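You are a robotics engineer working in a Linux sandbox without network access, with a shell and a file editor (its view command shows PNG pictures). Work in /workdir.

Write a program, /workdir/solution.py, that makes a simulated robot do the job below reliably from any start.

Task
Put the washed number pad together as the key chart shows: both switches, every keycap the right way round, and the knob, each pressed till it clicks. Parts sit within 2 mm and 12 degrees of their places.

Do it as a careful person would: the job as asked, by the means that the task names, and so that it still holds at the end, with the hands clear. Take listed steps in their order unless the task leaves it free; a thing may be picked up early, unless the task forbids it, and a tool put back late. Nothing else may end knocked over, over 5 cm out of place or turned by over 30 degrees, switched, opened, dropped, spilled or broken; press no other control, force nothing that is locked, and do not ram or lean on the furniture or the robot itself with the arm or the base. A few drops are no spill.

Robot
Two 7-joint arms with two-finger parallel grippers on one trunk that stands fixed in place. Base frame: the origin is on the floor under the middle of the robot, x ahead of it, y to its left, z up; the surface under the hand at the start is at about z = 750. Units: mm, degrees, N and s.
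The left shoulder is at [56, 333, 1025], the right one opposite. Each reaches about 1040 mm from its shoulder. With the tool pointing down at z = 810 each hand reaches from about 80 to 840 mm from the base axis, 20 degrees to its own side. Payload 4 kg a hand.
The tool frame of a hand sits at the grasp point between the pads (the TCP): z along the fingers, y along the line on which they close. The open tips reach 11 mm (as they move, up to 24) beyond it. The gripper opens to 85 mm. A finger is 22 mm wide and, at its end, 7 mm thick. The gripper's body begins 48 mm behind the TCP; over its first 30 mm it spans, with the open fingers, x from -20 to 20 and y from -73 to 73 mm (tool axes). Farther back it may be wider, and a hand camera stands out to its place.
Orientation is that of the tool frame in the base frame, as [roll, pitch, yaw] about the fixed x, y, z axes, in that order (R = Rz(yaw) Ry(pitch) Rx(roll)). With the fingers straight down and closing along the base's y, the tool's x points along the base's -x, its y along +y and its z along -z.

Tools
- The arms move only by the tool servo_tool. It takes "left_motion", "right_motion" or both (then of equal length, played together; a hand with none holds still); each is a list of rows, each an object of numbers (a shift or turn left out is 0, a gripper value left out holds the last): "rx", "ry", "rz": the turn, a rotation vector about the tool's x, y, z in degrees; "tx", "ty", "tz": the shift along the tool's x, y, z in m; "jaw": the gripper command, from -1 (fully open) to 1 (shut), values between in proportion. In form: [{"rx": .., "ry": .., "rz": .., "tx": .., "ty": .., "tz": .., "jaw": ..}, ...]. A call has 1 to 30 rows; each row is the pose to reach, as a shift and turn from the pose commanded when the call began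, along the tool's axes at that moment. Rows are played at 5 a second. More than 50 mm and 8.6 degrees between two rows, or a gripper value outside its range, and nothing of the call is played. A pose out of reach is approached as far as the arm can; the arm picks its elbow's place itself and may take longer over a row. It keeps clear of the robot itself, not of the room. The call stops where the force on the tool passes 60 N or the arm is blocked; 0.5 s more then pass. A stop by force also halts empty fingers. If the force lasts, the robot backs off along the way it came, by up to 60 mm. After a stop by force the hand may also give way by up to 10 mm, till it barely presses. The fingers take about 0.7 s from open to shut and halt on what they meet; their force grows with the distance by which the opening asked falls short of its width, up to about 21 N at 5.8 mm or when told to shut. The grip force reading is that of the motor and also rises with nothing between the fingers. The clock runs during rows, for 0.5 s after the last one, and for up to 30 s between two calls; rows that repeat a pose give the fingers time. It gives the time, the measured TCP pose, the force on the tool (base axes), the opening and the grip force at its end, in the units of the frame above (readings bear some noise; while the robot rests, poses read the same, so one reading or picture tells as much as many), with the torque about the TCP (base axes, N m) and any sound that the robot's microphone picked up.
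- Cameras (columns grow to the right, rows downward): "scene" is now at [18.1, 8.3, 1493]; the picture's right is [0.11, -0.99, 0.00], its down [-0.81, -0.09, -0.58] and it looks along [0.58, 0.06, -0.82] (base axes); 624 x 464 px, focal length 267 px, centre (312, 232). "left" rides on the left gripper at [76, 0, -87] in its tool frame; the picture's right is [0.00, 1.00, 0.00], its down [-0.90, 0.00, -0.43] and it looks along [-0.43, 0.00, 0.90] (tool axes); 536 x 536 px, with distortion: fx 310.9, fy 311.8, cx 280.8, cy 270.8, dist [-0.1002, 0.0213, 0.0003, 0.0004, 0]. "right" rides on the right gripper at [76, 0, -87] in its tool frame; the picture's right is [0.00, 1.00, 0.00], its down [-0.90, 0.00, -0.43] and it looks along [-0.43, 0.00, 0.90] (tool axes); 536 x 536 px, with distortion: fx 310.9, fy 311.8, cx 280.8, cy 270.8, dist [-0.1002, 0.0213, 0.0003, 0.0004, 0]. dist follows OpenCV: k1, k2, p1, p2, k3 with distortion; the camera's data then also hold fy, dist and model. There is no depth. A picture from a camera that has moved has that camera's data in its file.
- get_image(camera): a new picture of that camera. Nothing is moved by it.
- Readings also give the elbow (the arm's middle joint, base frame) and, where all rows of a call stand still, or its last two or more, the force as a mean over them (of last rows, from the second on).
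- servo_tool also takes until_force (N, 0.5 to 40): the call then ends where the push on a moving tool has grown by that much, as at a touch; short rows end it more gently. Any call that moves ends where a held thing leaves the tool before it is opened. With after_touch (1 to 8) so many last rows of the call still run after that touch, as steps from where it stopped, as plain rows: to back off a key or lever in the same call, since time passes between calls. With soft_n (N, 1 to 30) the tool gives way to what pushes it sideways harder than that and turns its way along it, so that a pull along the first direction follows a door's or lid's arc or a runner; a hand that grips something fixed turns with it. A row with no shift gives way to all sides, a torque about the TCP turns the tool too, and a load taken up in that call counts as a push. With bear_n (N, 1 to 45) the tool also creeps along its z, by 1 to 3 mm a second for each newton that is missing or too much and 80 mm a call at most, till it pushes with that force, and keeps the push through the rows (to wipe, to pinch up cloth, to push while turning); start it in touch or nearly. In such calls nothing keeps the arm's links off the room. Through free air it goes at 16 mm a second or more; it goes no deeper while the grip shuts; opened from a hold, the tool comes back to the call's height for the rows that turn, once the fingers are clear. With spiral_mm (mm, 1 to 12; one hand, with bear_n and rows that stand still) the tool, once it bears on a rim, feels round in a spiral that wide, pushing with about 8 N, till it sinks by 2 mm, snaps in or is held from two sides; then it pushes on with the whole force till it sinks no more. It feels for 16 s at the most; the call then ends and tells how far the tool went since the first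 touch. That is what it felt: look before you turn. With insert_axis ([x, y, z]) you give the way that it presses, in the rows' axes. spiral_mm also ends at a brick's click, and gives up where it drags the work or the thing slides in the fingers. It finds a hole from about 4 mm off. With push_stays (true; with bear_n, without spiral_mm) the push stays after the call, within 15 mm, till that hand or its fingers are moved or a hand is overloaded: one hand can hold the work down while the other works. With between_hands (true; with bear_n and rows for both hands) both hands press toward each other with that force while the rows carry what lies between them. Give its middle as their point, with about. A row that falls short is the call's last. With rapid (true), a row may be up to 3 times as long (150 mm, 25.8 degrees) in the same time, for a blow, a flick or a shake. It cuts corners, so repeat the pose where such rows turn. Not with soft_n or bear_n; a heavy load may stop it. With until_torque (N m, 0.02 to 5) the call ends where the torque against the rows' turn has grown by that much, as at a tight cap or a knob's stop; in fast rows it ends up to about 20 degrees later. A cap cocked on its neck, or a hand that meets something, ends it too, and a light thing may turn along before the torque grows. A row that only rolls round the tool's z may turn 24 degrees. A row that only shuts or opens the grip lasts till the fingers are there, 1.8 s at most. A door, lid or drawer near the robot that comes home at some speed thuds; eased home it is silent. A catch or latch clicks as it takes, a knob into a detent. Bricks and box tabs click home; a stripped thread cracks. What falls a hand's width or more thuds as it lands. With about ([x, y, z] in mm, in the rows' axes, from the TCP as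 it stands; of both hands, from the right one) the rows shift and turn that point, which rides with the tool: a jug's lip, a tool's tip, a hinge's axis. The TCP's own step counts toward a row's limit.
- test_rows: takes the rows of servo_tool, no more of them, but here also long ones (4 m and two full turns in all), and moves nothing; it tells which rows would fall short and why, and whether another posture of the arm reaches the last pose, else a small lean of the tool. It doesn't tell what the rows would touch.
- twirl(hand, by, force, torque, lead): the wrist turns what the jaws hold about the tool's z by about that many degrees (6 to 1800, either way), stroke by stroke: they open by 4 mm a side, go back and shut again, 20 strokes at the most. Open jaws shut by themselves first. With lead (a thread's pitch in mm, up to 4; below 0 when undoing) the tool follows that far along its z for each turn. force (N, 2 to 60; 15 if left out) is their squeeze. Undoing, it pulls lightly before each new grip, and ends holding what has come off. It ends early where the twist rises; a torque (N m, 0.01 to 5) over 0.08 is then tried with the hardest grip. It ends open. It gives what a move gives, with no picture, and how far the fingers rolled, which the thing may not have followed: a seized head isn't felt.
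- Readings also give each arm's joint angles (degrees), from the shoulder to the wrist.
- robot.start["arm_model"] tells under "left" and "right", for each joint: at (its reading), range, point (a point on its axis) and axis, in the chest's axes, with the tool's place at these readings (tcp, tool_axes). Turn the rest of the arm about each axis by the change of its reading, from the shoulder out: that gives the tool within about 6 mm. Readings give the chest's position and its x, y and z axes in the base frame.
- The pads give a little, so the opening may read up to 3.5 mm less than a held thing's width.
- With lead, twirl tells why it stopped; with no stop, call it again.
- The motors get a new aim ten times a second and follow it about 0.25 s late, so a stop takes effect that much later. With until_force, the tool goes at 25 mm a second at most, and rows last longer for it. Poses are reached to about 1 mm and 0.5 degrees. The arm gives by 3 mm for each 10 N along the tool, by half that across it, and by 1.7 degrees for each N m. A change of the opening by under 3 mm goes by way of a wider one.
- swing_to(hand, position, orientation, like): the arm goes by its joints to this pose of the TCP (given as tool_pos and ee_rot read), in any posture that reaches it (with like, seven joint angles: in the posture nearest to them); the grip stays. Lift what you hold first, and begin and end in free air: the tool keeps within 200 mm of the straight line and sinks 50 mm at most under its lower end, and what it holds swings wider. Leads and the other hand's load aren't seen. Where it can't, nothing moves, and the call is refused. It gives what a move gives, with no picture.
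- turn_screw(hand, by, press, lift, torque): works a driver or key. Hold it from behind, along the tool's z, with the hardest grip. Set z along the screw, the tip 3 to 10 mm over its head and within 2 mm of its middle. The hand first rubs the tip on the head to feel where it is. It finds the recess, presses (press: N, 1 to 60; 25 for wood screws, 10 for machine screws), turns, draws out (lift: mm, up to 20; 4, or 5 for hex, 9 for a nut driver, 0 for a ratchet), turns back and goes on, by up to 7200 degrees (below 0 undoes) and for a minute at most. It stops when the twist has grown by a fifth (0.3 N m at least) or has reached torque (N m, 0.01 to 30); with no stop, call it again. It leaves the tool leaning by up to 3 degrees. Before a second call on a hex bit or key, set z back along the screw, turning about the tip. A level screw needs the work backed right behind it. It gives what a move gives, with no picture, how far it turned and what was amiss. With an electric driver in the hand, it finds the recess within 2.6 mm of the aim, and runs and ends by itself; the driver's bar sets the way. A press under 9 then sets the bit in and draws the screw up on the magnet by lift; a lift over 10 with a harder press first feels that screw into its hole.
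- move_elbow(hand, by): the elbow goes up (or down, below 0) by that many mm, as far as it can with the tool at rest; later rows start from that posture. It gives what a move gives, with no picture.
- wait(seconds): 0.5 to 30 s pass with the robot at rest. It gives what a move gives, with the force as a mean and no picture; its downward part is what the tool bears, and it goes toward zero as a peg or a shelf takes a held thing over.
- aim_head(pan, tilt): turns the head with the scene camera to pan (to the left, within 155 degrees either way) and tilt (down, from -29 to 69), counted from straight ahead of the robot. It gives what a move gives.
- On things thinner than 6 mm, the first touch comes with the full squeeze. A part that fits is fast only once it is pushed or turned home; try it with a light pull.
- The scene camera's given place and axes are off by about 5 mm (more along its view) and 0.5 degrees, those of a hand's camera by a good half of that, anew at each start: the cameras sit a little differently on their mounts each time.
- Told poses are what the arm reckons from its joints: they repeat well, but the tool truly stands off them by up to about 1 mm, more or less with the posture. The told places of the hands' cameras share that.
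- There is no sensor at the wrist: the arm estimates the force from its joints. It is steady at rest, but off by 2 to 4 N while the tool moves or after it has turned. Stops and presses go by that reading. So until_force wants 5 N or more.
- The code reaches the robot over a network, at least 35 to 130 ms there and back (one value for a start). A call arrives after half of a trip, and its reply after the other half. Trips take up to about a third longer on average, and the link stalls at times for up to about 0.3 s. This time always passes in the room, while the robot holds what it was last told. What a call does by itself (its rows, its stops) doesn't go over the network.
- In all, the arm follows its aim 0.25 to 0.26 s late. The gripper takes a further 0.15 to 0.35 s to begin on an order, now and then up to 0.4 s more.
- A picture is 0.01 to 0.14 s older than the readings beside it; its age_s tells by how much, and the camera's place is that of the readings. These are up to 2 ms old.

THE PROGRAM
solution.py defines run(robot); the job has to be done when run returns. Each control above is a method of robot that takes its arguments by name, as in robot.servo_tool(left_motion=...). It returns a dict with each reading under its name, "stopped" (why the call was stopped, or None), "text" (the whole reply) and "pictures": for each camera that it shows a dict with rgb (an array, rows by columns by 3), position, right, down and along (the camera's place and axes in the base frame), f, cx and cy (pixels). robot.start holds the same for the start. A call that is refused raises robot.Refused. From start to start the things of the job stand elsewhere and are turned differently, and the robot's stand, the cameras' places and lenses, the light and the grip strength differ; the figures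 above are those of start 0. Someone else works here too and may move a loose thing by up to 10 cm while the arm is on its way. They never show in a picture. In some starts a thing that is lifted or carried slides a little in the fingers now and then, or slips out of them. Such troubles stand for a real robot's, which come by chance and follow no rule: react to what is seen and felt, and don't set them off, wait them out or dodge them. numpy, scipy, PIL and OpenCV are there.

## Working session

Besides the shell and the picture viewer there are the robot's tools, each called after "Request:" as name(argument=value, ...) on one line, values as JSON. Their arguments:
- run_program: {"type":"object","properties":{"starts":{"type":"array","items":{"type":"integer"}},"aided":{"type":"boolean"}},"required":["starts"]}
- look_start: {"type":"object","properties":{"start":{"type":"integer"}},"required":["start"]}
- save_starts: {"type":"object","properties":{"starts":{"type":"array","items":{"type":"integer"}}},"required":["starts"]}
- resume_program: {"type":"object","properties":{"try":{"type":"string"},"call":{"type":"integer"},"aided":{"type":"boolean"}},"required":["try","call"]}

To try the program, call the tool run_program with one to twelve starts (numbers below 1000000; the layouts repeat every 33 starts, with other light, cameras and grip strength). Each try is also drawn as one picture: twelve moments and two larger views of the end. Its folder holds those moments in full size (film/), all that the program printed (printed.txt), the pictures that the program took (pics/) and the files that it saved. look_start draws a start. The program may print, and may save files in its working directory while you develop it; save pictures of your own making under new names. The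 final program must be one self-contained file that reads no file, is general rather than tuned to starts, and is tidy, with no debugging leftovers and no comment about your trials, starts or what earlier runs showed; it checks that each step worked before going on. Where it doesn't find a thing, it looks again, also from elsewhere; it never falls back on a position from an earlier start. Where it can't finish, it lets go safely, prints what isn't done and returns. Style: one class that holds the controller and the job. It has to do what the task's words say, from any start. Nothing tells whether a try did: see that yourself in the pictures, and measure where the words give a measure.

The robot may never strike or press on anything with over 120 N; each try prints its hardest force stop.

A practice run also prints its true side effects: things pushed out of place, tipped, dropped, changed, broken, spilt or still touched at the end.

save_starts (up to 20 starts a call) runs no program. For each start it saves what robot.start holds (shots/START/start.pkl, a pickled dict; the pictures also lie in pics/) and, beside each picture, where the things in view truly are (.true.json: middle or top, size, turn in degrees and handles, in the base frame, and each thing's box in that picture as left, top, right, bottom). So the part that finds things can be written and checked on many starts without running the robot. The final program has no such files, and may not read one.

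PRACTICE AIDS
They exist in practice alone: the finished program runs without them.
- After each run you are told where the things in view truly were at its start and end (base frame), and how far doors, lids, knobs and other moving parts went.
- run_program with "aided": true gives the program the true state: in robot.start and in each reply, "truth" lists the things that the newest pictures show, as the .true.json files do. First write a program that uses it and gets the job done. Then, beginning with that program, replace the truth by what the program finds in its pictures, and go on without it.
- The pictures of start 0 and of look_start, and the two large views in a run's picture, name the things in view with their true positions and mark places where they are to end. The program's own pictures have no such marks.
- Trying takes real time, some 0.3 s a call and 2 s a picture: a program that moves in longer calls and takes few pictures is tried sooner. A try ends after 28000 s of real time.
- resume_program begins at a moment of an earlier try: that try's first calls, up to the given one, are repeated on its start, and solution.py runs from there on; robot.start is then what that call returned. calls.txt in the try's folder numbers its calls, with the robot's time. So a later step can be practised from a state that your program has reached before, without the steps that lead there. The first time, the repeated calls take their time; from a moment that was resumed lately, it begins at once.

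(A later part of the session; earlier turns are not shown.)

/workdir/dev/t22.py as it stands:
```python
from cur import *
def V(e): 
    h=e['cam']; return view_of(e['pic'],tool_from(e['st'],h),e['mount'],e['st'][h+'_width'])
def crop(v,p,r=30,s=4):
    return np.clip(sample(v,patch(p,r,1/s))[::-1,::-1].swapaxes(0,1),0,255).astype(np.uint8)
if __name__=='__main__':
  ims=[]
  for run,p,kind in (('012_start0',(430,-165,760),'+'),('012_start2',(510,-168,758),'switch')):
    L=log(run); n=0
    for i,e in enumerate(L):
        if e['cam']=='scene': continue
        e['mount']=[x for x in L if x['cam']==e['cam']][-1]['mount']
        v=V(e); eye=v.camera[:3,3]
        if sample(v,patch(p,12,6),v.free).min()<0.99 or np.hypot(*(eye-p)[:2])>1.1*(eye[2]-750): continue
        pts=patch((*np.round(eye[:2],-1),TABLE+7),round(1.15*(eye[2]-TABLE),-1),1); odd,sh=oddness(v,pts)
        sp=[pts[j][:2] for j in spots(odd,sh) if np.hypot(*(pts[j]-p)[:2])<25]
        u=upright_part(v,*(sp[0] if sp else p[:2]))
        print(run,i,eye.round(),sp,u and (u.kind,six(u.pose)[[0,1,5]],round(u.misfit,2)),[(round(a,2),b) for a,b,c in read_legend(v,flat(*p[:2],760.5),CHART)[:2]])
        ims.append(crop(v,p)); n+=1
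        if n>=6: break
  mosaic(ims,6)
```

```bash
cd /workdir && sed -n 1,400p src/p5*.py
```

```text
# ---------------------------------------------------------------- the job

# Each step puts a kind of part on a site; the stages follow the chart's order.
# The new switches and their neighbours get their caps first, while there is room to take them off again.
SWITCH_STEPS = [("switch", "Num"), ("switch", "Enter")]
STAGES = [SWITCH_STEPS] + [[(kind, kind) for kind in kinds.split()]
                           for kinds in ("Num Enter", "7 3 .", "/ +", "* - 8 9 4 5 6 1 2 0", "knob")]
CARRY = TABLE + PLATE + 22      # a carried part's underside stays this high
ALOFT = TABLE + 290             # from this height up, a hand passes over everything
CLOSE = 240.0                   # from nearer than this, legends are read for certain


def habit_of(kind):
    """How high a part is gripped, how high over the plate it is let go and sits, and how hard it is pressed."""
    grip, release, seat, force = {"switch": (7, -2, -5, 22), "knob": (4, 4, 0, 20)}.get(kind, (4, None, 6, 15))
    return SimpleNamespace(grip=grip, release=release, seat=seat, force=force)


def top_of(kind):
    return habit_of(kind).seat + size_of(kind)[2]


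def middle_of(part):
    return apply(part.pose, (0, 0, size_of(part.kind)[2] / 2))


class Setback(Exception):
    """A step did not work out and has to be begun anew."""


class Failure(Exception):
    """The job cannot be finished."""


class NumberPadJob:
    """Holds the controller and all that is known about the table, and does the job."""

    def __init__(self, robot):
        self.robot = robot
        self.state = dict(robot.start)
        self.mounts = dict.fromkeys(HANDS, NOMINAL_MOUNT)
        self.hand = "left"          # the hand at work; the other one is parked
        self.snaps = self.pops = 0  # how often a part was heard to click home, and to come loose
        self.snaps_counted = 0      # the clicks that are accounted for
        self.popped_at = None
        self.pad = self.chart = self.work_area = None
        self.loose = []             # the parts that lie about; their kind is None where it isn't known
        self.bare = set()           # places where the cloth was seen to be bare
        self.last_seen = {}
        self.failed_grips = []
        self.examined = []          # the spots that the present search has looked at
        self.mislaid = []           # steps whose part has left the fingers without being seated
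        self.tries, self.pad_tries = Counter(), Counter()
        self.done = []

    # ------------------------------------------------------------ moving

    def tool(self):
        turn = Rotation.from_euler("xyz", self.state[self.hand + "_ee_rot"], degrees=True)
        return pose(self.state[self.hand + "_tool_pos"], turn.as_rotvec(degrees=True))

    def opening(self):
        return self.state[self.hand + "_width"]

    def call(self, control, **arguments):
        """Works a control of the robot, and listens for clicks."""
        self.state.update(getattr(self.robot, control)(**arguments))
        heard = " ".join(line for line in self.state["text"].splitlines() if line.startswith("heard"))
        self.snaps += heard.count("snap")
        self.pops += heard.count("pop")
        if "pop" in heard:
            self.popped_at = self.tool() @ flat(0, 0, FINGERTIP)

    def servo(self, rows, **options):
        self.call("servo_tool", **{self.hand + "_motion": rows}, **options)

    def follow(self, poses, opening=None, **options):
        """Leads the tool through these poses; tells whether it got to the last one."""
        start = self.tool()
        for first in range(0, len(poses), 20):
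            part, rows = poses[first:first + 20], []
            for step in (inv(start) @ p for p in part):
                values = np.r_[step[:3, 3] / 1000, turn_of(step)].tolist()
                rows.append(dict(zip(("tx", "ty", "tz", "rx", "ry", "rz"), values)))
            if opening is not None:
                rows[0]["jaw"] = 1 - opening / 42.5
            self.servo(rows, **options)
            start = part[-1]
            if self.state["stopped"] or not alike(start, self.tool(), 8, 4):
                return False
        return True

    def line(self, start, goal, step):
        way = between(self.hand, start, goal, np.linspace(0, 1, 9))
        turn = max(np.linalg.norm(turn_of(inv(a) @ b)) for a, b in zip(way, way[1:]))
        n = int(max(np.linalg.norm((goal - start)[:3, 3]) / step, turn)) + 1
        return between(self.hand, start, goal, np.linspace(0, 1, n + 1)[1:])

    def move(self, goal, step=20, opening=None, **options):
        return self.follow(self.line(self.tool(), goal, step), opening, **options)

    def jaw(self, opening):
        self.servo([{"jaw": 1 - opening / 42.5}])

    def clearance(self, tool):
        """Above zero where the hand is clear of the table, and before, over or left of the chart."""
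        balls, radii = apply(tool, HAND_BALLS[:, :3]), HAND_BALLS[:, 3]
        above = (balls[:, 2] - radii).min() - TABLE - 34
        if self.chart is None:
            return above
        x, y, z = apply(inv(self.chart), np.vstack([balls, tool[:3, 3]])).T
        cos, sin = np.cos(np.radians(CHART_SLOPE)), np.sin(np.radians(CHART_SLOPE))
        before = np.maximum(z * cos - y * sin, z - CHART_SIZE[1] * sin)
        gaps = np.hypot(np.maximum(before, 0), np.maximum(-x - CHART_SIZE[0] / 2, 0))
        return min(above, (gaps - np.r_[radii, 18]).min() - 10)

    def margin(self, hand, tool, lift=0.0):
        """Above zero where the hand can take this pose, also when it is lifted from there."""
        return min(min(posture(hand, p)[1], self.clearance(p)) for p in (raised(tool, dz) for dz in {0.0, lift}))

    def way(self, start, goal, step):
        """Poses that lead from start to goal, round or over the chart where it stands between them."""
        least = min(0, self.margin(self.hand, start) - 3, self.margin(self.hand, goal) - 3)
        for strain, detour, shares in product((0, 25), DETOURS, ((0.15, 0.85), (0, 1), (0, 0.5), (0.5, 1))):
            corners = [pose(detour) @ p for p in between(self.hand, start, goal, shares) if any(detour)]
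            poses = [p for a, b in zip([start] + corners, corners + [goal]) for p in self.line(a, b, step)]
            if all(min(posture(self.hand, p)[1] + strain, self.clearance(p)) > least for p in poses):
                return poses
        raise Setback("no free way for the arm")

    def travel(self, goal, step=45, opening=None):
        return self.follow(self.way(self.tool(), goal, step) + [goal], opening)

    def rise(self, height=CARRY + 8):
        """Lifts the fingertips to this height, if they are lower."""
        lacking = height - lowest_tip(self.tool())
        return lacking < 1 or self.move(raised(self.tool(), lacking))

    def park(self):
        """Takes the hand up and aside, and brings the arm into its home posture."""
        side = HANDS[self.hand]
        home = hand_pose(400, 560 * side, 1060, 170 * side)
        self.rise()
        for _ in range(3):
            if self.tool()[2, 3] < ALOFT:
                self.travel(home)
        if self.tool()[2, 3] < ALOFT:
            raise Setback("the arm does not get out of the way")
        like = np.array([-34 * side, 14, 0, 88, 0, 78, 44])
        if apart(self.tool(), home) > 20 or abs(like - self.state[self.hand + "_joint angles"]).max() > 45:
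            angles = Rotation.from_matrix(home[:3, :3]).as_euler("xyz", degrees=True)
            self.call("swing_to", hand=self.hand, position=home[:3, 3].tolist(), orientation=angles.tolist(),
                      like=like.tolist())
        if apart(self.tool(), home) > 20:
            raise Setback("the arm does not get out of the way")

    def use(self, hand):
        if hand != self.hand:
            self.park()
            self.hand = hand

    # ------------------------------------------------------------ looking

    def picture(self, camera):
        self.call("get_image", camera=camera)
        return self.state["pictures"][camera]

    def view(self):
        return view_of(self.picture(self.hand), self.tool(), self.mounts[self.hand], self.opening())

    def aim(self, target, distance, hands=HANDS, facing=None, opening=None, slant=(0, 0)):
        """Brings a hand camera over a point, or beside it by `slant` times its height; tells whether it could."""
        options, ahead = [], distance * (0.4 if any(slant) else 0.15)
        for hand, yaw, tilt in product(hands, range(0, 360, 30), (-40, -25, -10, 3, 20)):
            tool = hand_pose(*target, yaw, tilt) @ pose((ahead, 0, -distance) - NOMINAL_MOUNT[:3, 3])
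            eye = (tool @ NOMINAL_MOUNT)[:3, 3] - target
            cost = 90 * np.linalg.norm(eye[:2] / eye[2] - slant) + 30 * (hand != self.hand)
            cost += abs(wrap(yaw - (yaw_of(self.tool() @ DOWN) if facing is None else facing))) / 8 * (not any(slant))
            if self.margin(hand, tool) > 0:
                options.append((cost, hand, tool))
        if not options:
            return False
        _, hand, tool = min(options, key=lambda o: o[0])
        self.use(hand)
        self.rise()
        return self.travel(tool, opening=opening)

    def side_views(self, target, distance):
        for slant in ((-0.25, 0.4), (-0.25, -0.4))[::HANDS[self.hand]]:
            if self.aim(target, distance, opening=85, slant=slant):
                yield self.view()

    def overview(self):
        """Finds the chart and gives the likely places of the pad, from the head's camera."""
        for self.hand in sorted(HANDS, key=lambda hand: hand == self.hand):
            self.park()
        for pan, tilt in ((-8, 52), (-25, 46), (12, 58)):
            self.call("aim_head", pan=pan, tilt=tilt)
            view = view_of(self.picture("scene"))
            chart, pads = find_chart(view), find_pads(view)
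            if chart is not None and pads:
                self.chart = chart
                return pads
        raise Setback("the pad or the chart is not in sight")

    def pad_model(self, *further_steps):
        model, done = [case_solid(), shaft_solid()], self.done + list(further_steps)
        if ("knob", "knob") in done:
            model[1] = placed(solid_of("knob"), flat(*SITES["knob"], habit_of("knob").seat))
        for key in CHART:
            if ("switch", key) in done or ("switch", key) not in SWITCH_STEPS:
                model.append(placed(solid_of("switch", True), flat(*SITES[key], habit_of("switch").seat)))
            if (key, key) in done:
                cap = placed(solid_of(key), flat(*SITES[key], habit_of(key).seat))
                tint = "cream" if key in PALE_KEYS else "blue" if key == "Enter" else "grey"
                model[-1] = model[-1] + [(corners, tint + shade) for corners, shade in cap]
        return model

    def fit_pad(self, view, guess, held=None, blurs=(2, 2, 1, 0, 0)):
        """Updates the pad's pose from a picture; tells whether the pad showed near the guess."""
        model = self.pad_model()
        if held:
            model.append([(corners, "skip") for corners, _ in placed(solid_of(held.kind), inv(guess) @ held.pose)])
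        for _ in range(4):
            found = fit(view, model, guess, (4, 4, 1, 0, 0, 3), blurs, tile=24, fine=3, level=3 + len(self.done) / 2)
            moved, guess = np.abs(apply(inv(guess) @ found.pose, rect(60, 90, 0)) - rect(60, 90, 0)).max(), found.pose
            if moved < 0.7:
                break
        NOTE('pad', six(guess), found.misfit, found.shown)
        if found.misfit > 0.42 or found.shown < 0.15 or abs(guess[2, 3] - TABLE - PLATE) > 4:
            return False
        self.pad = guess
        return True

    def spot_pad(self, view):
        guesses = (guess @ flat(0, 0, 0, yaw) for guess in find_pads(view) for yaw in (0, 180))
        return any(self.fit_pad(view, guess, blurs=(6, 5, 4, 3, 2, 1, 0)) for guess in guesses)

    def find_pad(self, hands=HANDS):
        def shows(guess):
            return self.aim(guess[:3, 3], 340, hands) and self.spot_pad(self.view())

        if not (shows(self.pad) or any(map(shows, self.overview()))):
            raise Setback("the pad is not in sight")

    def get_bearings(self):
        """Looks the table over with both hands, and learns from their fingers where their cameras sit."""
        self.pad, views = self.overview()[0], []
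        for hand, side in HANDS.items():
            shots = []
            for x, y in ((-90, 250), (90, 230), (60, 30), (-90, 60)):
                if self.aim(self.pad[:3, 3] + (x, y * side, -PLATE), 320, [hand], 180, 85):
                    shots.append((self.picture(hand), self.tool()))
            self.mounts[hand], plainness = mount_of([picture for picture, _ in shots] + [self.robot.start["pictures"][hand]])
            NOTE('mount', hand, self.mounts[hand][:3, 3], plainness, len(shots))
            if plainness < 0.1:
                raise Setback("a hand camera does not show its fingers")
            views += [view_of(picture, tool, self.mounts[hand], 85) for picture, tool in shots]
        views.sort(key=lambda view: apart(view.camera, self.pad))
        if not any(self.spot_pad(view) for view in views[:3]):
            self.find_pad()
        for view in views:
            self.take_in(view)
        places = [part.pose[:2, 3] for part in self.loose if part.kind] + [*apply(self.pad, rect(200, 200, 0))[:, :2]]
        self.work_area = cv2.convexHull(np.float32(places))
        NOTE('loose', [(p.kind, *p.pose[:2, 3].round().tolist(), round(yaw_of(p.pose))) for p in self.loose])

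    def unexplained(self, view, point=(0, 0, 0)):
        """The picture with the pad masked, and all known parts but the one at this point."""
        pad = [subdivided(rect(*PAD_SIZE, z)) for z in (0, -PLATE)]
        pad += [rect(*size_of(kind)[:2], top_of(kind), *SITES[site]) for kind, site in self.done]
        parts = [corners_of(part.kind, part.pose) for part in self.loose
                 if part.kind and np.linalg.norm(middle_of(part) - point) > 12]
        known = cv2.dilate(outline(view, parts + [apply(self.pad, np.vstack(pad))]), disc(5))
        return SimpleNamespace(**{**vars(view), "free": view.free * (1 - known)})

    def take_in(self, view, closely=False):
        """Brings the list of loose parts up to date with a picture; `closely` also finds parts that touch other things."""
        eye = view.camera[:3, 3]
        points = patch((*np.round(eye[:2], -1), TABLE + 7), round(1.15 * (eye[2] - TABLE), -1), 1)
        odd, shown = oddness(view, points)
        bare = cv2.erode((shown & (cv2.blur(odd, (5, 5)) < 0.12)).astype(np.uint8), disc(57), borderValue=0)
        self.bare |= set(map(tuple, points[::10, ::10, :2][bare[::10, ::10] > 0]))
        gone = cv2.erode((shown & (odd < 0.08)).astype(np.uint8), disc(9), borderValue=0)
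        for part in list(self.loose):
            col, row = np.clip(middle_of(part) - points[0, 0], 0, len(points) - 1)[:2].astype(int)
            if gone[row, col]:
                self.forget(part)
        for i in spots(odd, shown):
            self.take_in_spot(view, points[i])
        if closely:
            self.fit_pad(view, self.pad)
            for i in spots(oddness(self.unexplained(view), points, 0.4)[0], shown):
                self.take_in_spot(view, points[i])

    def take_in_spot(self, view, point):
        sight = view.camera[:3, 3] - point
        distance = sight @ sight / sight[2]
        if gap_to(point + np.outer((0, 9), sight) / sight[2], self.pad, PAD_SIZE).min() < 2:
            return
        if np.hypot(*sight[:2]) > 1.12 * sight[2] or gap_to(point, self.chart @ flat(0, 150, 0), (CHART_SIZE[0], 300)) < 8:
            return
        known = [part for part in self.loose if np.hypot(*(middle_of(part) - point)[:2]) < 14]
        if any(part.distance < 1.1 * distance and part.kind for part in known):
            return
        part = upright_part(self.unexplained(view, point), point)
        if not part or part.shown < 0.6:
            if any(other.kind or other.distance < distance for other in known):
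                return
            part = SimpleNamespace(kind=None, pose=flat(*point[:2], TABLE))
        part.distance = distance
        self.forget(*(other for other in self.loose if apart(other.pose, part.pose) < (12 if other.kind else 15)))
        self.loose.append(part)

    def forget(self, *parts):
        self.last_seen.update((part.kind, part.pose) for part in parts if part.kind not in dict(self.mislaid))
        self.loose = [part for part in self.loose if not any(part is other for other in parts)]

    # ------------------------------------------------------------ planning

    def site(self, site, height=0.0):
        return self.pad @ flat(*SITES[site], height)

    def boxes_round(self, place):
        """The pad, what stands on it and the other loose parts near a place, as (pose of the top, size)."""
        boxes = [(self.site(site, top_of(kind)), size_of(kind)) for kind, site in self.done if kind != "switch"]
        boxes += [(self.site(site, height), (width, width)) for site in SITES for height, width in ((6.6, 15), (10.1, 4.2))]
        boxes += [(raised(part.pose, 18), size_of(part.kind)) for part in self.loose if apart(part.pose, place) > 1]
        return [box for box in boxes if apart(box[0], place) < 70] + [(self.pad, PAD_SIZE)]

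    def grips(self, part, site, dodges=((0, 0),)):
        """The ways to pick up an upright part, the best first; `direct` ones also reach its site."""
        place, habit, boxes, found = part.pose, habit_of(part.kind), self.boxes_round(part.pose), []
        sides = range(0, 360, 30 if part.kind == "knob" else 90)
        for hand, side, (skew, shift), tilt in product(HANDS, sides, dodges, TILTS):
            tip = place @ flat(0, 0, habit.grip - min(abs(tilt) / 10, 2), side + skew)
            tool = fingers_at(apply(tip, (shift, 0, 0)), yaw_of(tip), tilt, 0 if shift else 5)
            margin = self.margin(hand, tool, 45)
            if margin < 0:
                continue
            width = np.ptp(corners_of(part.kind, inv(tool) @ place)[:, 1])
            room = room_for(tool, width, width + 9, boxes)
            cost = self.cost(hand, tool, margin, room) + abs(tilt) + abs(shift) + abs(skew) / 2 + width / 5
            for yaw in {"switch": (0, 180), "knob": (side - 90, side + 90)}.get(part.kind, [0]):
                held = inv(tool) @ place @ flat(0, 0, 0, yaw)
                at_site = -1 if skew else self.margin(hand, self.site(site) @ inv(held), 25)
                turn = abs(posture(hand, self.site(site) @ inv(held))[0] - posture(hand, tool)[0])
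                found.append(SimpleNamespace(hand=hand, tool=tool, held=held, room=room, opening=width + 9,
                                             widths=(width - 4 - abs(skew) / 3, width + 1), direct=at_site > 0,
                                             cost=cost + turn / 100 + (30 / (at_site + 3) if at_site > 0 else 60)))
        if len(dodges) == 1 and not any(grip.room > 2 for grip in found):
            found += self.grips(part, site, ((0, 6), (0, -6), (15, 0), (-15, 0), (30, 0), (-30, 0), (45, 0)))
        return sorted(found, key=lambda grip: grip.cost)

    def rolling_grips(self, part):
        """The ways to pick up a toppled part, each with the attitude into which it can then be rolled."""
        middle, found = flat(*middle_of(part)[:2], TABLE + 2), []
        level_axis = min(part.pose[:3, :2].T, key=lambda axis: abs(axis[2]))
        heading, boxes = np.degrees(np.arctan2(level_axis[1], level_axis[0])), self.boxes_round(middle)
        for hand, side, tilt, shift in product(HANDS, range(0, 360, 30), TILTS, (0, 8, -8)):
            tip = middle @ flat(0, 0, 0, heading + side)
            tool = fingers_at(apply(tip, (shift, 0, 0)), yaw_of(tip), tilt, 0 if shift else 5)
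            held, margin = inv(tool) @ part.pose, self.margin(hand, tool, 45)
            if margin < 0:
                continue
            width, rolls = np.ptp(corners_of(part.kind, held)[:, 1]), side % 90 == 0 and abs(held[1, 2]) < 0.3
            attitude = min((hand_pose(0, 0, 0, 0, end) @ held for end in (TILTS if rolls else [tilt])), key=lean_of)
            cost = self.cost(hand, tool, margin, room_for(tool, width, width + 12, boxes))
            cost += 20 * (side % 90 > 0) + 2 * abs(shift) + lean_of(attitude) - lean_of(part.pose) + 90
            found.append(SimpleNamespace(hand=hand, tool=tool, held=held, opening=width + 12, widths=(7, width + 4),
                                         attitude=attitude, cost=cost))
        return sorted(found, key=lambda grip: grip.cost)

    def pad_grips(self, kind, place, play):
        """The ways to take a part off the pad, with the fingertips as low as the things round it allow."""
        boxes, found = self.boxes_round(place), []
        for hand, side, tilt in product(HANDS, range(0, 360, 45), TILTS):
            for height, shift in product((3, 7.2, 11.2, 17.3), (0, 4, -4)):
                tip = flat(*place[:2, 3], self.pad[2, 3] + height, yaw_of(place) + side)
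                tool = fingers_at(apply(tip, (shift, 0, 0)), yaw_of(tip), tilt, 5)
                held, margin = inv(tool) @ place, self.margin(hand, tool, 45)
                if margin < 0:
                    break
                opening = np.ptp(corners_of(kind, held)[:, 1]) + play
                if room_for(tool, 14, opening, boxes) > 0.3:
                    cost = self.cost(hand, tool, margin) + abs(tilt) + abs(shift) + 8 * max(height, 10) + opening / 2
                    found.append(SimpleNamespace(hand=hand, tool=tool, held=held, opening=opening, widths=(5, opening - 1),
                                                 cost=cost + 3 * height + 15 * (side % 90 > 0)))
                    break
        return sorted(found, key=lambda grip: grip.cost)

    def cost(self, hand, tool, margin, room=np.inf):
        """What speaks against a grip: a change of hands, little margin, little room, and having failed before."""
        failures = sum(1 + alike(tool, failed, 15, 20) for failed in self.failed_grips
                       if apart(tool, failed) < 20 and abs(tool[:3, 1] @ failed[:3, 1]) > 0.93)
        return 6 * (hand != self.hand) + 30 / (margin + 3) + 8 * max(0, 5 - room) + 60 * max(0, 1 - room) + 18 * failures

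    # ------------------------------------------------------------ handling parts
```

```bash
cd /workdir && sed -n 401,830p src/p5*.py; cat src/p9*.py
```

```text
    def hover(self, grips):
        """Brings a hand over the best of these grips."""
        if not grips:
            raise Setback("out of reach")
        self.use(grips[0].hand)
        NOTE('hover', six(inv(self.pad) @ grips[0].tool @ flat(0, 0, FINGERTIP) @ DOWN).round(), grips[0].opening, grips[0].cost)
        self.rise()
        if not self.travel(raised(grips[0].tool, 45), opening=grips[0].opening + 5):
            self.failed_grips.append(grips[0].tool)
            raise Setback("the hand does not get there")
        return grips[0]

    def approach(self, part, site):
        """Brings the hand over an upright part and measures it from there, till place and plan agree."""
        for _ in range(4):
            self.forget(part)
            planned = self.hover(self.grips(part, site))
            view = self.view()
            self.take_in(view, closely=gap_to(part.pose[:3, 3], self.pad, PAD_SIZE) < 25)
            self.take_in_spot(view, middle_of(part))
            seen = [other for other in self.loose if other.kind == part.kind]
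            if not seen:
                break
            before, part = part, min(seen, key=lambda other: apart(other.pose, part.pose))
            if apart(before.pose, part.pose) < 12 and part.distance < CLOSE + 90:
                for grip in self.grips(part, site):
                    if grip.hand == self.hand and alike(self.tool(), grip.tool, 70, 25) and grip.cost < planned.cost + 15:
                        return part, grip
        self.failed_grips.append(planned.tool)
        raise Setback("not where it was seen")

    def settle(self, goal):
        """Comes down on a pose in steps, each taking up the error of the last; tells whether the way was free."""
        unloaded = self.state[self.hand + "_wrist_force"][2]
        return all(self.move(raised(goal, height)) and self.state[self.hand + "_wrist_force"][2] < unloaded + 6
                   for height in (7, 3, 0))

    def pick(self, grip):
        """Grips a part; gives its pose in the tool's frame."""
        self.failed_grips.append(grip.tool)
        self.move(raised(grip.tool, 16), opening=grip.opening)
        if not self.settle(grip.tool) or self.tool()[2, 3] > grip.tool[2, 3] + 2:
            raise Setback("something is under the fingers")
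        if self.tool()[2, 3] > grip.tool[2, 3] + 0.8:
            self.move(grip.tool)
        self.jaw(0)
        NOTE('shut', six(inv(grip.tool) @ self.tool()), self.opening(), self.state[self.hand + "_finger_force"])
        if not grip.widths[0] < self.opening() < grip.widths[1]:
            raise Setback("not gripped")
        self.failed_grips.pop()
        held = grip.held.copy()
        held[[0, 2], 3] = (inv(self.tool()) @ grip.tool @ grip.held)[[0, 2], 3]
        return held

    def carry(self, kind, held, goal):
        """Takes the held part to a pose over the table or the pad."""
        lift = CARRY - corners_of(kind, self.tool() @ held)[:, 2].min()
        arrived = (lift < 3 or self.move(raised(self.tool(), lift), 15)) and self.travel(goal @ inv(held), 30)
        self.last_seen[kind] = self.tool() @ held
        if self.opening() < 5 or not arrived:
            raise Setback("lost on the way")

    def in_hand(self, view, kind, held):
        """Measures the held part: its pose, or None where it has slid in the fingers."""
        guess = self.tool() @ held
        KEEP(kind=kind, guess=guess, held=held)
        along = np.cross(self.tool()[:3, 1], (0, 0, 1))
        fits = [fit(view, [solid_of(kind)], pose(along * slid) @ guess, (1.5, 1.5, 0, 0, 0, 0), tile=8)
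                for slid in ([0] if kind in CHART else range(-8, 9, 2))]
        part = min(fits, key=lambda f: f.misfit + 0.1 * (apart(f.pose, guess) > 1.5))
        NOTE('held', kind, six(inv(guess) @ part.pose)[:2], part.misfit, self.opening())
        if apart(part.pose, guess) > 1.7 or kind in CHART and not shows_cap(view, kind, guess):
            return None
        return part.pose

    def set_down(self, kind, held, site, attitude=np.eye(4)):
        """Puts the held part on a bare place of the table, where it is easy to take up again."""
        now, rest = self.tool() @ held, resting(kind, attitude)
        rest = raised(rest, max(0, 1.5 - lowest_tip(rest @ inv(held))))
        places = np.array([(*p, TABLE) for p in self.bare if cv2.pointPolygonTest(self.work_area, p, True) > 0])
        room = np.min([gap_to(places, self.pad, PAD_SIZE) - 10]
                      + [gap_to(places, part.pose, size_of(part.kind)) for part in self.loose], 0)
        far = np.linalg.norm(places - now[:3, 3], axis=1) + np.linalg.norm(places - self.pad[:3, 3], axis=1)
        far, options = far + 40 * np.maximum(42 - room, 0), []
        for _ in range(25):
            place = places[far.argmin()]
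            for yaw in (0, 90, -90, 180):
                level = flat(*place, yaw_of(self.pad) + yaw)
                if self.margin(self.hand, level @ rest @ inv(held), 45) > 3:
                    part = SimpleNamespace(kind=kind, pose=level @ rest)
                    if lean_of(rest) < 45:
                        part.pose = flat(*place, yaw_of(part.pose))
                    grips = self.grips(part, site) if lean_of(rest) < 45 else self.rolling_grips(part)
                    options += [(far.min() / 15 + grip.cost, level @ rest) for grip in grips[:1]]
            if any(cost < far.min() / 15 + 35 for cost, _ in options):
                break
            far[np.linalg.norm(places - place, axis=1) < 35] += 2000
        if not options:
            raise Setback("no bare place on the table")
        goal = min(options, key=lambda o: o[0])[1]
        NOTE('set down', kind, goal[:3, 3], lean_of(goal), len(options))
        self.carry(kind, held, raised(goal, max(CARRY, corners_of(kind, now)[:, 2].min()) - TABLE))
        self.move(raised(goal, 16) @ inv(held))
        self.move(goal @ inv(held), 3, until_force=7)
        self.jaw(self.opening() + 12)
        self.rise()

    def deliver(self, kind, held, site):
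        """Takes the held part to its site and lets it go there; tells whether it did."""
        habit, width, just_found = habit_of(kind), self.opening(), False
        for _ in range(3):
            over = self.site(site, CARRY - TABLE - PLATE)
            if self.margin(self.hand, over @ inv(held)) < -3:
                return False
            self.carry(kind, held, over)
            view = self.view()
            seen = self.in_hand(view, kind, held)
            if seen is None or abs(self.opening() - width) > 0.9:
                return False
            if not self.fit_pad(view, self.pad, SimpleNamespace(kind=kind, pose=seen)) and not just_found:
                self.find_pad([self.hand])
                just_found = True
            elif apart(self.site(site), over) < 8:
                break
        else:
            return False
        held = inv(self.tool()) @ seen
        goal = self.site(site) @ inv(held)
        goal = raised(goal, habit.release or self.pad[2, 3] + top_of(kind) + 1.1 - lowest_tip(goal))
        if not self.settle(raised(goal, {"switch": 3, "knob": 7}.get(kind, 0))):
            return False
        if habit.release:
            self.move(goal, 2)
            NOTE('in', six(inv(self.site(site)) @ self.tool() @ held))
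            if self.tool()[2, 3] > goal[2, 3] + 1.3:
                self.servo([{}] * 3, bear_n=8, spiral_mm=3)
        elif self.in_hand(self.view(), kind, held) is None:
            return False
        NOTE('release', six(inv(self.site(site)) @ self.tool() @ held), self.opening())
        self.jaw(self.opening() + (3.5 if kind == "switch" else 6))
        return True

    def sits(self, view, key):
        """Whether a keycap lies level and the right way round on its switch."""
        return shows_cap(view, key, self.site(key, habit_of(key).seat + 0.7))

    def press(self, kind, site, force):
        """Presses on the middle of a part with the shut fingers."""
        top, options = self.site(site, top_of(kind)), []
        for hand, side, tilt in product(HANDS, range(0, 360, 90), (0, 12, -12, 18, -18, 25, -25, -32)):
            tool = fingers_at(top[:3, 3], yaw_of(top) + side, tilt, 9.5)
            if self.margin(hand, tool, 20) > 0:
                turn = np.linalg.norm(turn_of(inv(self.tool()) @ tool))
                options.append((abs(tilt) + turn / 8 + 40 * (hand != self.hand), hand, tool))
        if not options:
            raise Setback("out of reach")
        _, hand, tool = min(options, key=lambda o: o[0])
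        self.use(hand)
        # The arm gives way outward under a load, so it pushes a little toward its shoulder.
        inward = (SHOULDER * (1, HANDS[hand], 1) - tool[:3, 3]) * (1, 1, 0)
        way = 0.22 * inward / np.linalg.norm(inward) + (0, 0, -0.975)
        clear = self.pad[2, 3] + 25
        self.rise(clear if alike(self.tool(), tool, 45, 20) else CARRY + 8)
        if not self.travel(raised(tool, clear - lowest_tip(tool)), 20, opening=0):
            raise Setback("the hand does not get there")
        self.move(pose(-way * (3.5 if kind in CHART else 6)) @ tool)
        if self.opening() > 3:
            self.jaw(0)
        start = self.tool()
        self.servo([{}] * 8, bear_n=force, insert_axis=(way @ start[:3, :3]).tolist())
        NOTE('pressed', kind, force, (self.tool() - tool)[:3, 3], self.state[self.hand + "_wrist_force"], self.snaps, self.pops)
        back = -way @ start[:3, :3] * (0.8 * force + 9) / 1000
        self.servo([dict(zip(("tx", "ty", "tz"), (back * share).tolist())) for share in (0.5, 1)])

    def seat(self, kind, site):
        """Presses a part that lies on its site till it has clicked."""
        for extra in (0, 6, 12):
            if self.snaps == self.snaps_counted:
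                self.press(kind, site, habit_of(kind).force + extra)
        if self.snaps == self.snaps_counted:
            raise Setback("no click")
        self.mislaid.remove((kind, site))
        self.done.append((kind, site))

    def mount_part(self, part, site):
        """One go at a step: it ends with the part seated, or put down where it is easier to take."""
        part, grip = self.approach(part, site)
        NOTE('grip', part.kind, grip.hand, six(grip.tool @ DOWN), grip.direct, grip.cost, part.misfit)
        held, self.snaps_counted = self.pick(grip), self.snaps
        self.forget(part)
        self.mislaid.append((part.kind, site))
        if not (grip.direct and self.deliver(part.kind, held, site)):
            self.set_down(part.kind, held, site)
        elif part.kind not in CHART or self.sits(self.view(), part.kind):
            self.seat(part.kind, site)

    # ------------------------------------------------------------ setting things right

    def take_off_pad(self, kind, held, site):
        self.move(raised(self.tool(), 6), 2)
        self.rise(CARRY + 20)
        self.set_down(kind, held, site)

    def uncover(self, site):
        """Takes the keycap off a switch again, and first the later ones that leave the fingers no room."""
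        while (site, site) in self.done:
            for key in (site, self.done[-1][1]):
                index = self.done.index((key, key))
                del self.done[index]
                grips = self.pad_grips(key, self.site(key, habit_of(key).seat), 9)
                self.done.insert(index, (key, key))
                if grips and lowest_tip(grips[0].tool) < self.pad[2, 3] + top_of(key):
                    held = self.pick(self.hover(grips))
                    self.mislaid.append(self.done.pop(index))
                    self.take_off_pad(key, held, key)
                    break
            else:
                raise Failure(f"the switch under {site} has come loose")

    def secure(self):
        """Where seated parts were heard to come loose, presses round that place till as many have clicked again."""
        def remoteness(step):
            kind, site = step
            distance = gap_to(self.popped_at[:3, 3], self.site(site), size_of(site))
            if kind != site and (site, site) in self.done:
                return 22 + 3 * max(distance, 0) + 80 * pressed.count(step)
            return (distance if distance > 0 else 8) + 40 * pressed.count(step)

        pressed = []
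        for _ in range(45):
            if self.snaps - self.pops >= len(self.done):
                self.snaps_counted = self.snaps
                return
            kind, site = step = min(self.done, key=remoteness)
            if kind == "switch":
                self.uncover(site)
            pops = self.pops
            self.press(kind, site, habit_of(kind).force + 5 * min(pressed.count(step), 2))
            pressed = pressed + [step] if pops == self.pops else []
        raise Failure("a part has come loose and does not click again")

    def surplus(self, kind):
        """How many more parts of this kind are known to stand on the table than are still needed."""
        needed = sum(step[0] == kind for steps in self.steps_left() for step in steps)
        return sum(part.kind == kind for part in self.loose) - needed

    def examine(self, spot, kind):
        """Looks at a spot on the table from two sides; gives the part of this kind that lies there, or None."""
        def here():
            return [other for other in self.loose if apart(other.pose, spot.pose) < (12 if other.kind else 18)]

        self.forget(spot)
        views = list(self.side_views(middle_of(spot), 175))
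        KEEP(spot=middle_of(spot), kind=kind)
        for view in views:
            self.take_in(view, closely=True)
        if not here() or any(other.kind in CHART and (other.likeness > 0.85 or not self.surplus(other.kind))
                             for other in here()):
            return next((other for other in here() if other.kind == kind), None)
        point = middle_of(min(here(), key=lambda other: apart(other.pose, spot.pose)))
        views = [self.unexplained(view, point) for view in views]
        part = lying_part(views, point, kind, self.last_seen.get(kind, self.pad))
        foreign = np.mean([foreignness(view, kind, part.pose) for view in views])
        NOTE('examined', kind, middle_of(part), round(lean_of(part.pose)), part.misfit, float(foreign))
        if part.misfit > min(foreign + 0.28, 0.8 if kind in CHART else 0.55):
            return None
        self.forget(*here())
        self.loose.append(part)
        return part

    def search_table(self, place, kind, site):
        """Looks for a part round a place, and rolls it toward its underside if it has toppled; tells whether it is there."""
        def remoteness(spot):
            examined = sum(apart(spot.pose, other) < 10 for other in self.examined)
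            outside = -cv2.pointPolygonTest(self.work_area, spot.pose[:2, 3].tolist(), True)
            return max(apart(spot.pose, place), outside + 40) + 100 * examined - 60 * (spot.kind == kind)

        if self.aim((*place[:2, 3], TABLE), 260, facing=180 + 30 * (self.tries[kind, site] % 3), opening=85):
            self.take_in(self.view(), closely=True)
        suspects = [spot for spot in self.loose if spot.kind == kind or self.surplus(spot.kind) > 0]
        for spot in sorted(suspects, key=remoteness)[:3]:
            if remoteness(spot) > 170:
                break
            sure = kind in CHART and spot.kind == kind and spot.misfit < 0.3
            part = spot if sure else self.examine(spot, kind)
            self.examined += [spot.pose] * (1 if part else 2)
            if part and lean_of(part.pose) > 1:
                self.forget(part)
                grip = self.hover(self.rolling_grips(part))
                self.set_down(kind, self.pick(grip), site, grip.attitude)
                self.examined.clear()
                return True
            if part and self.surplus(kind) >= 0:
                self.mislaid.remove((kind, site))
                self.examined.clear()
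                return True
        return False

    def strangest(self, views, points, *steps):
        """Of these points on the pad, the one that looks least as it should after these further steps, and how much so."""
        model, points = self.pad_model(*steps), apply(self.pad, points)
        score = np.prod([sample(view, points, strangeness(view, model, self.pad)) for view in views], 0)
        return points.reshape(-1, 3)[score.argmax()], score.max() ** (1 / len(views))

    def look_over_pad(self, kind, site):
        """Where on the pad a part may lie, how far off that may be, and how plain the signs of it are."""
        views = [view for view in self.side_views(self.pad[:3, 3], 220) if self.fit_pad(view, self.pad)]
        KEEP(stray=kind)
        if not views:
            self.find_pad()
            raise Setback("the pad has moved")
        xs, ys = (np.arange(-length / 2, length / 2 + 1, 2) for length in PAD_SIZE)
        point, signs = self.strangest(views, np.vstack([grid(xs, ys, z) for z in (10, 15, 20)]))
        place, play = flat(*point[:2], self.pad[2, 3] + 17, yaw_of(self.pad)), (20, 14, 9, 4)[self.pad_tries[site] % 4]
        if play < 10 and apart(place, self.site(site)) < 5:
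            place = self.site(site, 17)
        if kind in CHART:
            on_site = any(self.sits(view, kind) for view in views)
            for height in (0, 6.7, 10.1, 16.2):
                seen = read_legend(views[0], flat(*point[:2], self.pad[2, 3] + height + size_of(kind)[2]), [kind], 16)[0][2]
                if all(shows_cap(view, kind, seen) for view in views):
                    place, play, signs = seen, 7, 2 * signs
        else:
            middle = patch((*SITES[site], top_of(kind) - 2), 2, 2)
            on_site = self.strangest(views, middle, (kind, site))[1] < 0.6 * self.strangest(views, middle)[1] - 0.03
        NOTE('stray', kind, on_site, apply(inv(self.pad), place[:3, 3]), play, float(signs))
        return SimpleNamespace(place=place, play=play, on_site=on_site, signs=max(signs, on_site))

    def search(self, kind, site):
        """Looks for a part where it was last seen, on the pad and all over the table, and puts it right."""
        last = self.last_seen.get(kind, self.pad)
        places = [pose((x, y, 0)) @ self.pad for y in (-330, -110, 110, 330) for x in (-110, 110)]
        places = [last] + sorted(places, key=lambda place: apart(place, last))
        if gap_to(last[:3, 3], self.pad, PAD_SIZE) > 5 and self.search_table(places.pop(0), kind, site):
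            return
        stray = self.look_over_pad(kind, site)
        if stray.signs > 0.11:
            places = places[:0 if stray.signs > 0.22 else 1 + 4 * self.pad_tries[site]]
        if any(self.search_table(place, kind, site) for place in places):
            return
        self.examined.clear()
        self.tries[kind, site] += len(places) // 2
        if stray.signs < 0.06:
            raise Setback("not found")
        self.pad_tries[site] += 1
        if stray.on_site and self.pad_tries[site] % 3:
            self.seat(kind, site)
        else:
            self.take_off_pad(kind, self.pick(self.hover(self.pad_grips(kind, stray.place, stray.play))), site)

    def let_go(self):
        """Lowers what the fingers hold till it touches, opens them and lifts them clear."""
        if self.opening() > 1.5 and self.state[self.hand + "_finger_force"] > 5:
            if lowest_tip(self.tool()) > CARRY:
                self.move(raised(self.tool(), TABLE + 4 - lowest_tip(self.tool())), 4, until_force=7)
            self.jaw(self.opening() + 8)
        self.rise()

    # ------------------------------------------------------------ the whole job

    def steps_left(self):
        """The steps that are not done, stage by stage."""
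        return [steps for stage in STAGES if (steps := [step for step in stage if step not in self.done])]

    def advance(self):
        """Does the next thing that is due."""
        def effort(option):
            step, part = option
            return min([grip.cost for grip in self.grips(part, step[1])] + [500]) + 20 * part.misfit - 30 * (step in self.tries)

        if self.work_area is None:
            self.get_bearings()
        if not self.mislaid:
            self.secure()
        if not self.steps_left():
            return
        steps = self.mislaid or self.steps_left()[0]
        options = [(step, part) for step in steps for part in self.loose if part.kind == step[0] and not self.mislaid]
        step, part = min(options, key=effort, default=(steps[-1], None))
        self.tries[step] += 1
        if self.tries[step] > 20:
            raise Failure(f"no success with the part '{step[0]}'")
        if part:
            self.mount_part(part, step[1])
        else:
            self.mislaid = self.mislaid or [step]
            self.search(*step)

    def inspect(self):
        """Compares the keycaps on the finished pad with the chart."""
        unseen = list(CHART)
        for view in self.side_views(self.pad[:3, 3], 190):
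            if self.fit_pad(view, self.pad):
                unseen = [key for key in unseen if not shows_cap(view, key, self.site(key, habit_of(key).seat))]
        if unseen:
            print("Clicked home, but not recognised in the last look:", ", ".join(unseen))

    def attempt(self, action):
        """Tells whether an action went through without a setback."""
        try:
            action()
        except (Setback, self.robot.Refused) as setback:
            print("Setback:", setback)
            NOTE('SETBACK', setback)
            return False
        return True

    def run(self):
        setbacks = 0
        try:
            while self.steps_left() or self.snaps - self.pops < len(self.done):
                if not self.attempt(self.advance):
                    self.attempt(self.let_go)
                    setbacks += 1 if self.done else 3
                if setbacks > 40:
                    raise Failure("too many setbacks")
            self.attempt(self.inspect)
            print("All parts have clicked home.")
        except Failure as reason:
            left = [site if kind == site else f"{kind} under {site}" for steps in self.steps_left() for kind, site in steps]
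            print(f"Stopped: {reason}. Not mounted:", ", ".join(left) or "nothing")
        finally:
            self.attempt(self.let_go)
            self.attempt(self.park)


def run(robot):
    NumberPadJob(robot).run()
```

```bash
cd /workdir && cat dev/t53.py; cat dev/ed.py; cat dev/wrap.py; cat dev/x5.py; cat dev/story.py; ls runs | tail -30; grep -l pop runs/02*/say.txt
```

```text
from t22 import *
S=pickle.load(open('stray2.pkl','rb')); R=[]
G=np.vstack([grid(np.arange(-46, 47, 2), np.arange(-68, 69, 2), z) for z in (5,10,15,20)])
for c in S:
    job=NumberPadJob(SimpleNamespace(start={})); job.pad=c['pad']; job.done=c['done']
    R.append(np.array([sample(v,apply(job.pad,G),strangeness(v,job.pad_model(),job.pad)) for v in map(V,c['e'])]))
for name,f in (('geo',lambda s:np.sqrt(s.prod(0))),('harm',lambda s:2/(1/(s+1e-4)).sum(0)),('base',lambda s:np.sqrt(np.maximum(s-np.quantile(s,0.6,axis=(1,2),keepdims=True),0).prod(0))),('hb',lambda s:2/(1/np.maximum(s-np.quantile(s,0.6,axis=(1,2),keepdims=True),1e-4)).sum(0))):
    t=[];fa=[]
    for c,s in zip(S,R):
        sc=f(s); d=np.min([np.linalg.norm(G[...,:2]-p[:2],axis=2) for p,_ in c['on']]+[G[...,0]*0+999],0)
        if c['on']: t.append((round(float(sc[d<10].max()),2),c['kind'],int(d.ravel()[sc.argmax()])))
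        fa.append(round(float(sc[d>35].max()),2))
    print(name,*[f'{a}{b}/{e}' for a,b,e in sorted(t)[:14]],'| err',sorted(x[2] for x in t)[-10:],np.mean([x[2] for x in t]).round(1),'| false',sorted(fa)[-8:])
def sub(f,a,b,n=1):
    p='/workdir/src/'+[x for x in __import__('os').listdir('/workdir/src') if x.startswith(f)][0]; s=open(p).read()
    assert s.count(a)==n,(s.count(a),a); open(p,'w').write(s.replace(a,b))
def span(f,a,b,new):
    p='/workdir/src/'+[x for x in __import__('os').listdir('/workdir/src') if x.startswith(f)][0]; s=open(p).read()
    assert s.count(a)==1,(s.count(a),a); i=s.index(a); j=s.index(b,i+1) if b else len(s); open(p,'w').write(s[:i]+new+s[j:])


import pickle, traceback
def six(m): return np.r_[m[:3,3],turn_of(m)]
_LOG=[]; _N=[0]; _JOB=[None]
def NOTE(*a):
    open('say.txt','a').write(f'{_N[0]} p{len(_LOG)-1} '+' '.join(str(np.round(x,2).tolist()) if isinstance(x,(np.ndarray,float)) else str(x) for x in a)+'\n')
def KEEP(**k): _LOG[-1].update(k)
import time as _t
_T0=_t.time()
class Spy:
    def __init__(s,r): s.r=r; s.start=r.start; s.Refused=r.Refused; s.st=dict(r.start)
    def __getattr__(s,n):
        def f(**k):
            if _N[0]>1400 or len(_LOG)>300 or _t.time()-_T0>3300: raise RuntimeError('practice cap')
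            _N[0]+=1; o=getattr(s.r,n)(**k); j=_JOB[0]
            if n=='get_image':
                c=k['camera']; p=dict(o['pictures'][c]); p['rgb']=cv2.imencode('.png',p['rgb'])[1] if 0 else p['rgb']
                if 'heard' in o['text']: NOTE('   > pic',o['text'][-200:])
                _LOG.append(dict(pic=p,cam=c,tag=str(_N[0]),truth=o.get('truth'),st={a:b for a,b in s.st.items() if a not in('pictures','arm_model')},mount=j.mounts.get(c),pad=j.pad,chart=j.chart,done=list(j.done)))
            else:
                s.st.update(o); h=j.hand
                x=[l[:150] for l in o['text'].split('\n') if not l.startswith(('left_','right_','chest','head','time_s','left joints','right joints'))]
                x=[l for l in x if 'by as much as was asked' not in l and not l.startswith('stops so far')]
                open('moves.txt','a').write(f"{_N[0]} {o['time_s']} {h} {o[h+'_tool_pos']} {o[h+'_ee_rot']} F{o[h+'_wrist_force']} w{o[h+'_width']} {o[h+'_joint angles']}\n")
                if x or np.linalg.norm(o[h+'_wrist_force'])>9: NOTE('   >',*x,o[h+'_wrist_force'])
            return o
        return f
def run(robot):
    job=_JOB[0]=NumberPadJob(Spy(robot))
    try: (EXPERIMENT(job) if 'EXPERIMENT' in globals() else job.run())
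    except Exception: NOTE(traceback.format_exc()); print(traceback.format_exc()[-600:])
    NOTE('wall',_t.time()-_T0)
    pickle.dump(_LOG,open('log.pkl','wb'))
NAMES=dict(zip('lock divide times minus plus enter zero one two three four five six seven eight nine loose dot point'.split(),['Num','/','*','-','+','Enter']+list('0123456789')+['switch','.','.']))
def kind_of(t): return NAMES.get(t['name'].split()[0],'knob' if 'knob' in t['name'] else None)
def EXPERIMENT(job):
    rng=np.random.default_rng(int(job.state['right_tool_pos'][0]*10+abs(job.state['left_tool_pos'][1])*1000))
    todo={'switch','knob',*rng.choice(list(CHART),6,replace=False).tolist()}
    deliver,search,view=job.deliver,job.search,job.view; want=[]
    def d(kind,held,site):
        if kind not in todo: return deliver(kind,held,site)
        for _ in range(20):
            p=rng.uniform(-1,1,2)*(40,62); u=rng.random()
            if u<0.5:
                a=int(rng.random()<0.4); p[a]=np.sign(p[a])*(PAD_SIZE[a]/2+size_of(kind)[a]/2+rng.uniform(-7,6))
            elif u<0.7: p=SITES[site]+rng.uniform(-6,6,2)
            g=job.pad@flat(*p,22,rng.uniform(-15,15))
            if job.margin(job.hand,g@inv(held))>0: break
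        else: return deliver(kind,held,site)
        job.carry(kind,held,g); todo.remove(kind); NOTE('== DROP',kind,p); job.jaw(job.opening()+20); raise Setback('dropped')
    def s(kind,site): want[:]=[kind]; NOTE('search',kind); return search(kind,site)
    def v():
        o=view()
        if want:
            NOTE('TRUE',want[0],[(t['centre'],apply(inv(job.pad),t['centre']).round().tolist(),t['yaw'],t['tilt']) for t in _LOG[-1]['truth'] or [] if kind_of(t)==want[0]]); want.clear()
        return o
    job.deliver,job.search,job.view=d,s,v
    job.run()
print=lambda *a: None if a[0]=='Setback:' else (NOTE(*a),__builtins__['print'](*a) if isinstance(__builtins__,dict) else __builtins__.print(*a))
import sys,re,glob
a,b=(int(x) for x in sys.argv[2:4]) if len(sys.argv)>3 else (0,9999)
for d in sorted(glob.glob('/workdir/runs/'+sys.argv[1]+'*')):
    print('==',d); out=[]; last=None
    for l in open(d+'/say.txt'):
        w=l.split()
        if not w or not w[0].isdigit(): continue
        if not a<=int(w[0])<=b: continue
        t=' '.join(w[2:]); t=re.sub(r'(\d\d)\.\d+',r'\1',t); t=re.sub(r'[\[\]\(\),]','',t).replace('np.float64','')
        if w[2] in('pad','mount','loose','legend','held','release','in','shut','pressed','hover'): continue
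        if w[2]=='>':
            if 'heard' not in t and 'stopped' not in t: continue
            t=re.sub(r'-?[\d.]+ -?[\d.]+ -?[\d.]+$','',t[2:]).replace('heard: ','')[:60]
        if w[2]=='grip': t=f'G {w[3]} {w[4][0]}'
        if w[2]=='TRUE':
            t='T '+re.sub(r'-?[\d.]+ -?[\d.]+ 7\d\d ','',' '.join(t.split()[2:])).replace('.0','')
            if t==last: continue
            last=t
        t=re.sub('stopped in row.*left the tool.*','LEFT',t); out.append((f'{w[0]}{w[1]} ' if w[2] in('grip','search') else '')+t.replace('SETBACK','!')[:110])
    print(' | '.join(out))
019_start3
019_start4
019_start5
019_start6
019_start7
019_start9
020_start12
021_start12
022_start12
023_start10
024_start0
024_start11
024_start13
024_start14
024_start2
024_start8
025_start16
025_start17
025_start18
025_start19
025_start20
025_start21
026_start16
026_start18
026_start20
026_start21
026_start22
026_start23
026_start24
026_start25
runs/021_start12/say.txt
runs/022_start12/say.txt
runs/024_start0/say.txt
runs/024_start11/say.txt
runs/025_start19/say.txt
runs/026_start21/say.txt
runs/026_start25/say.txt
```

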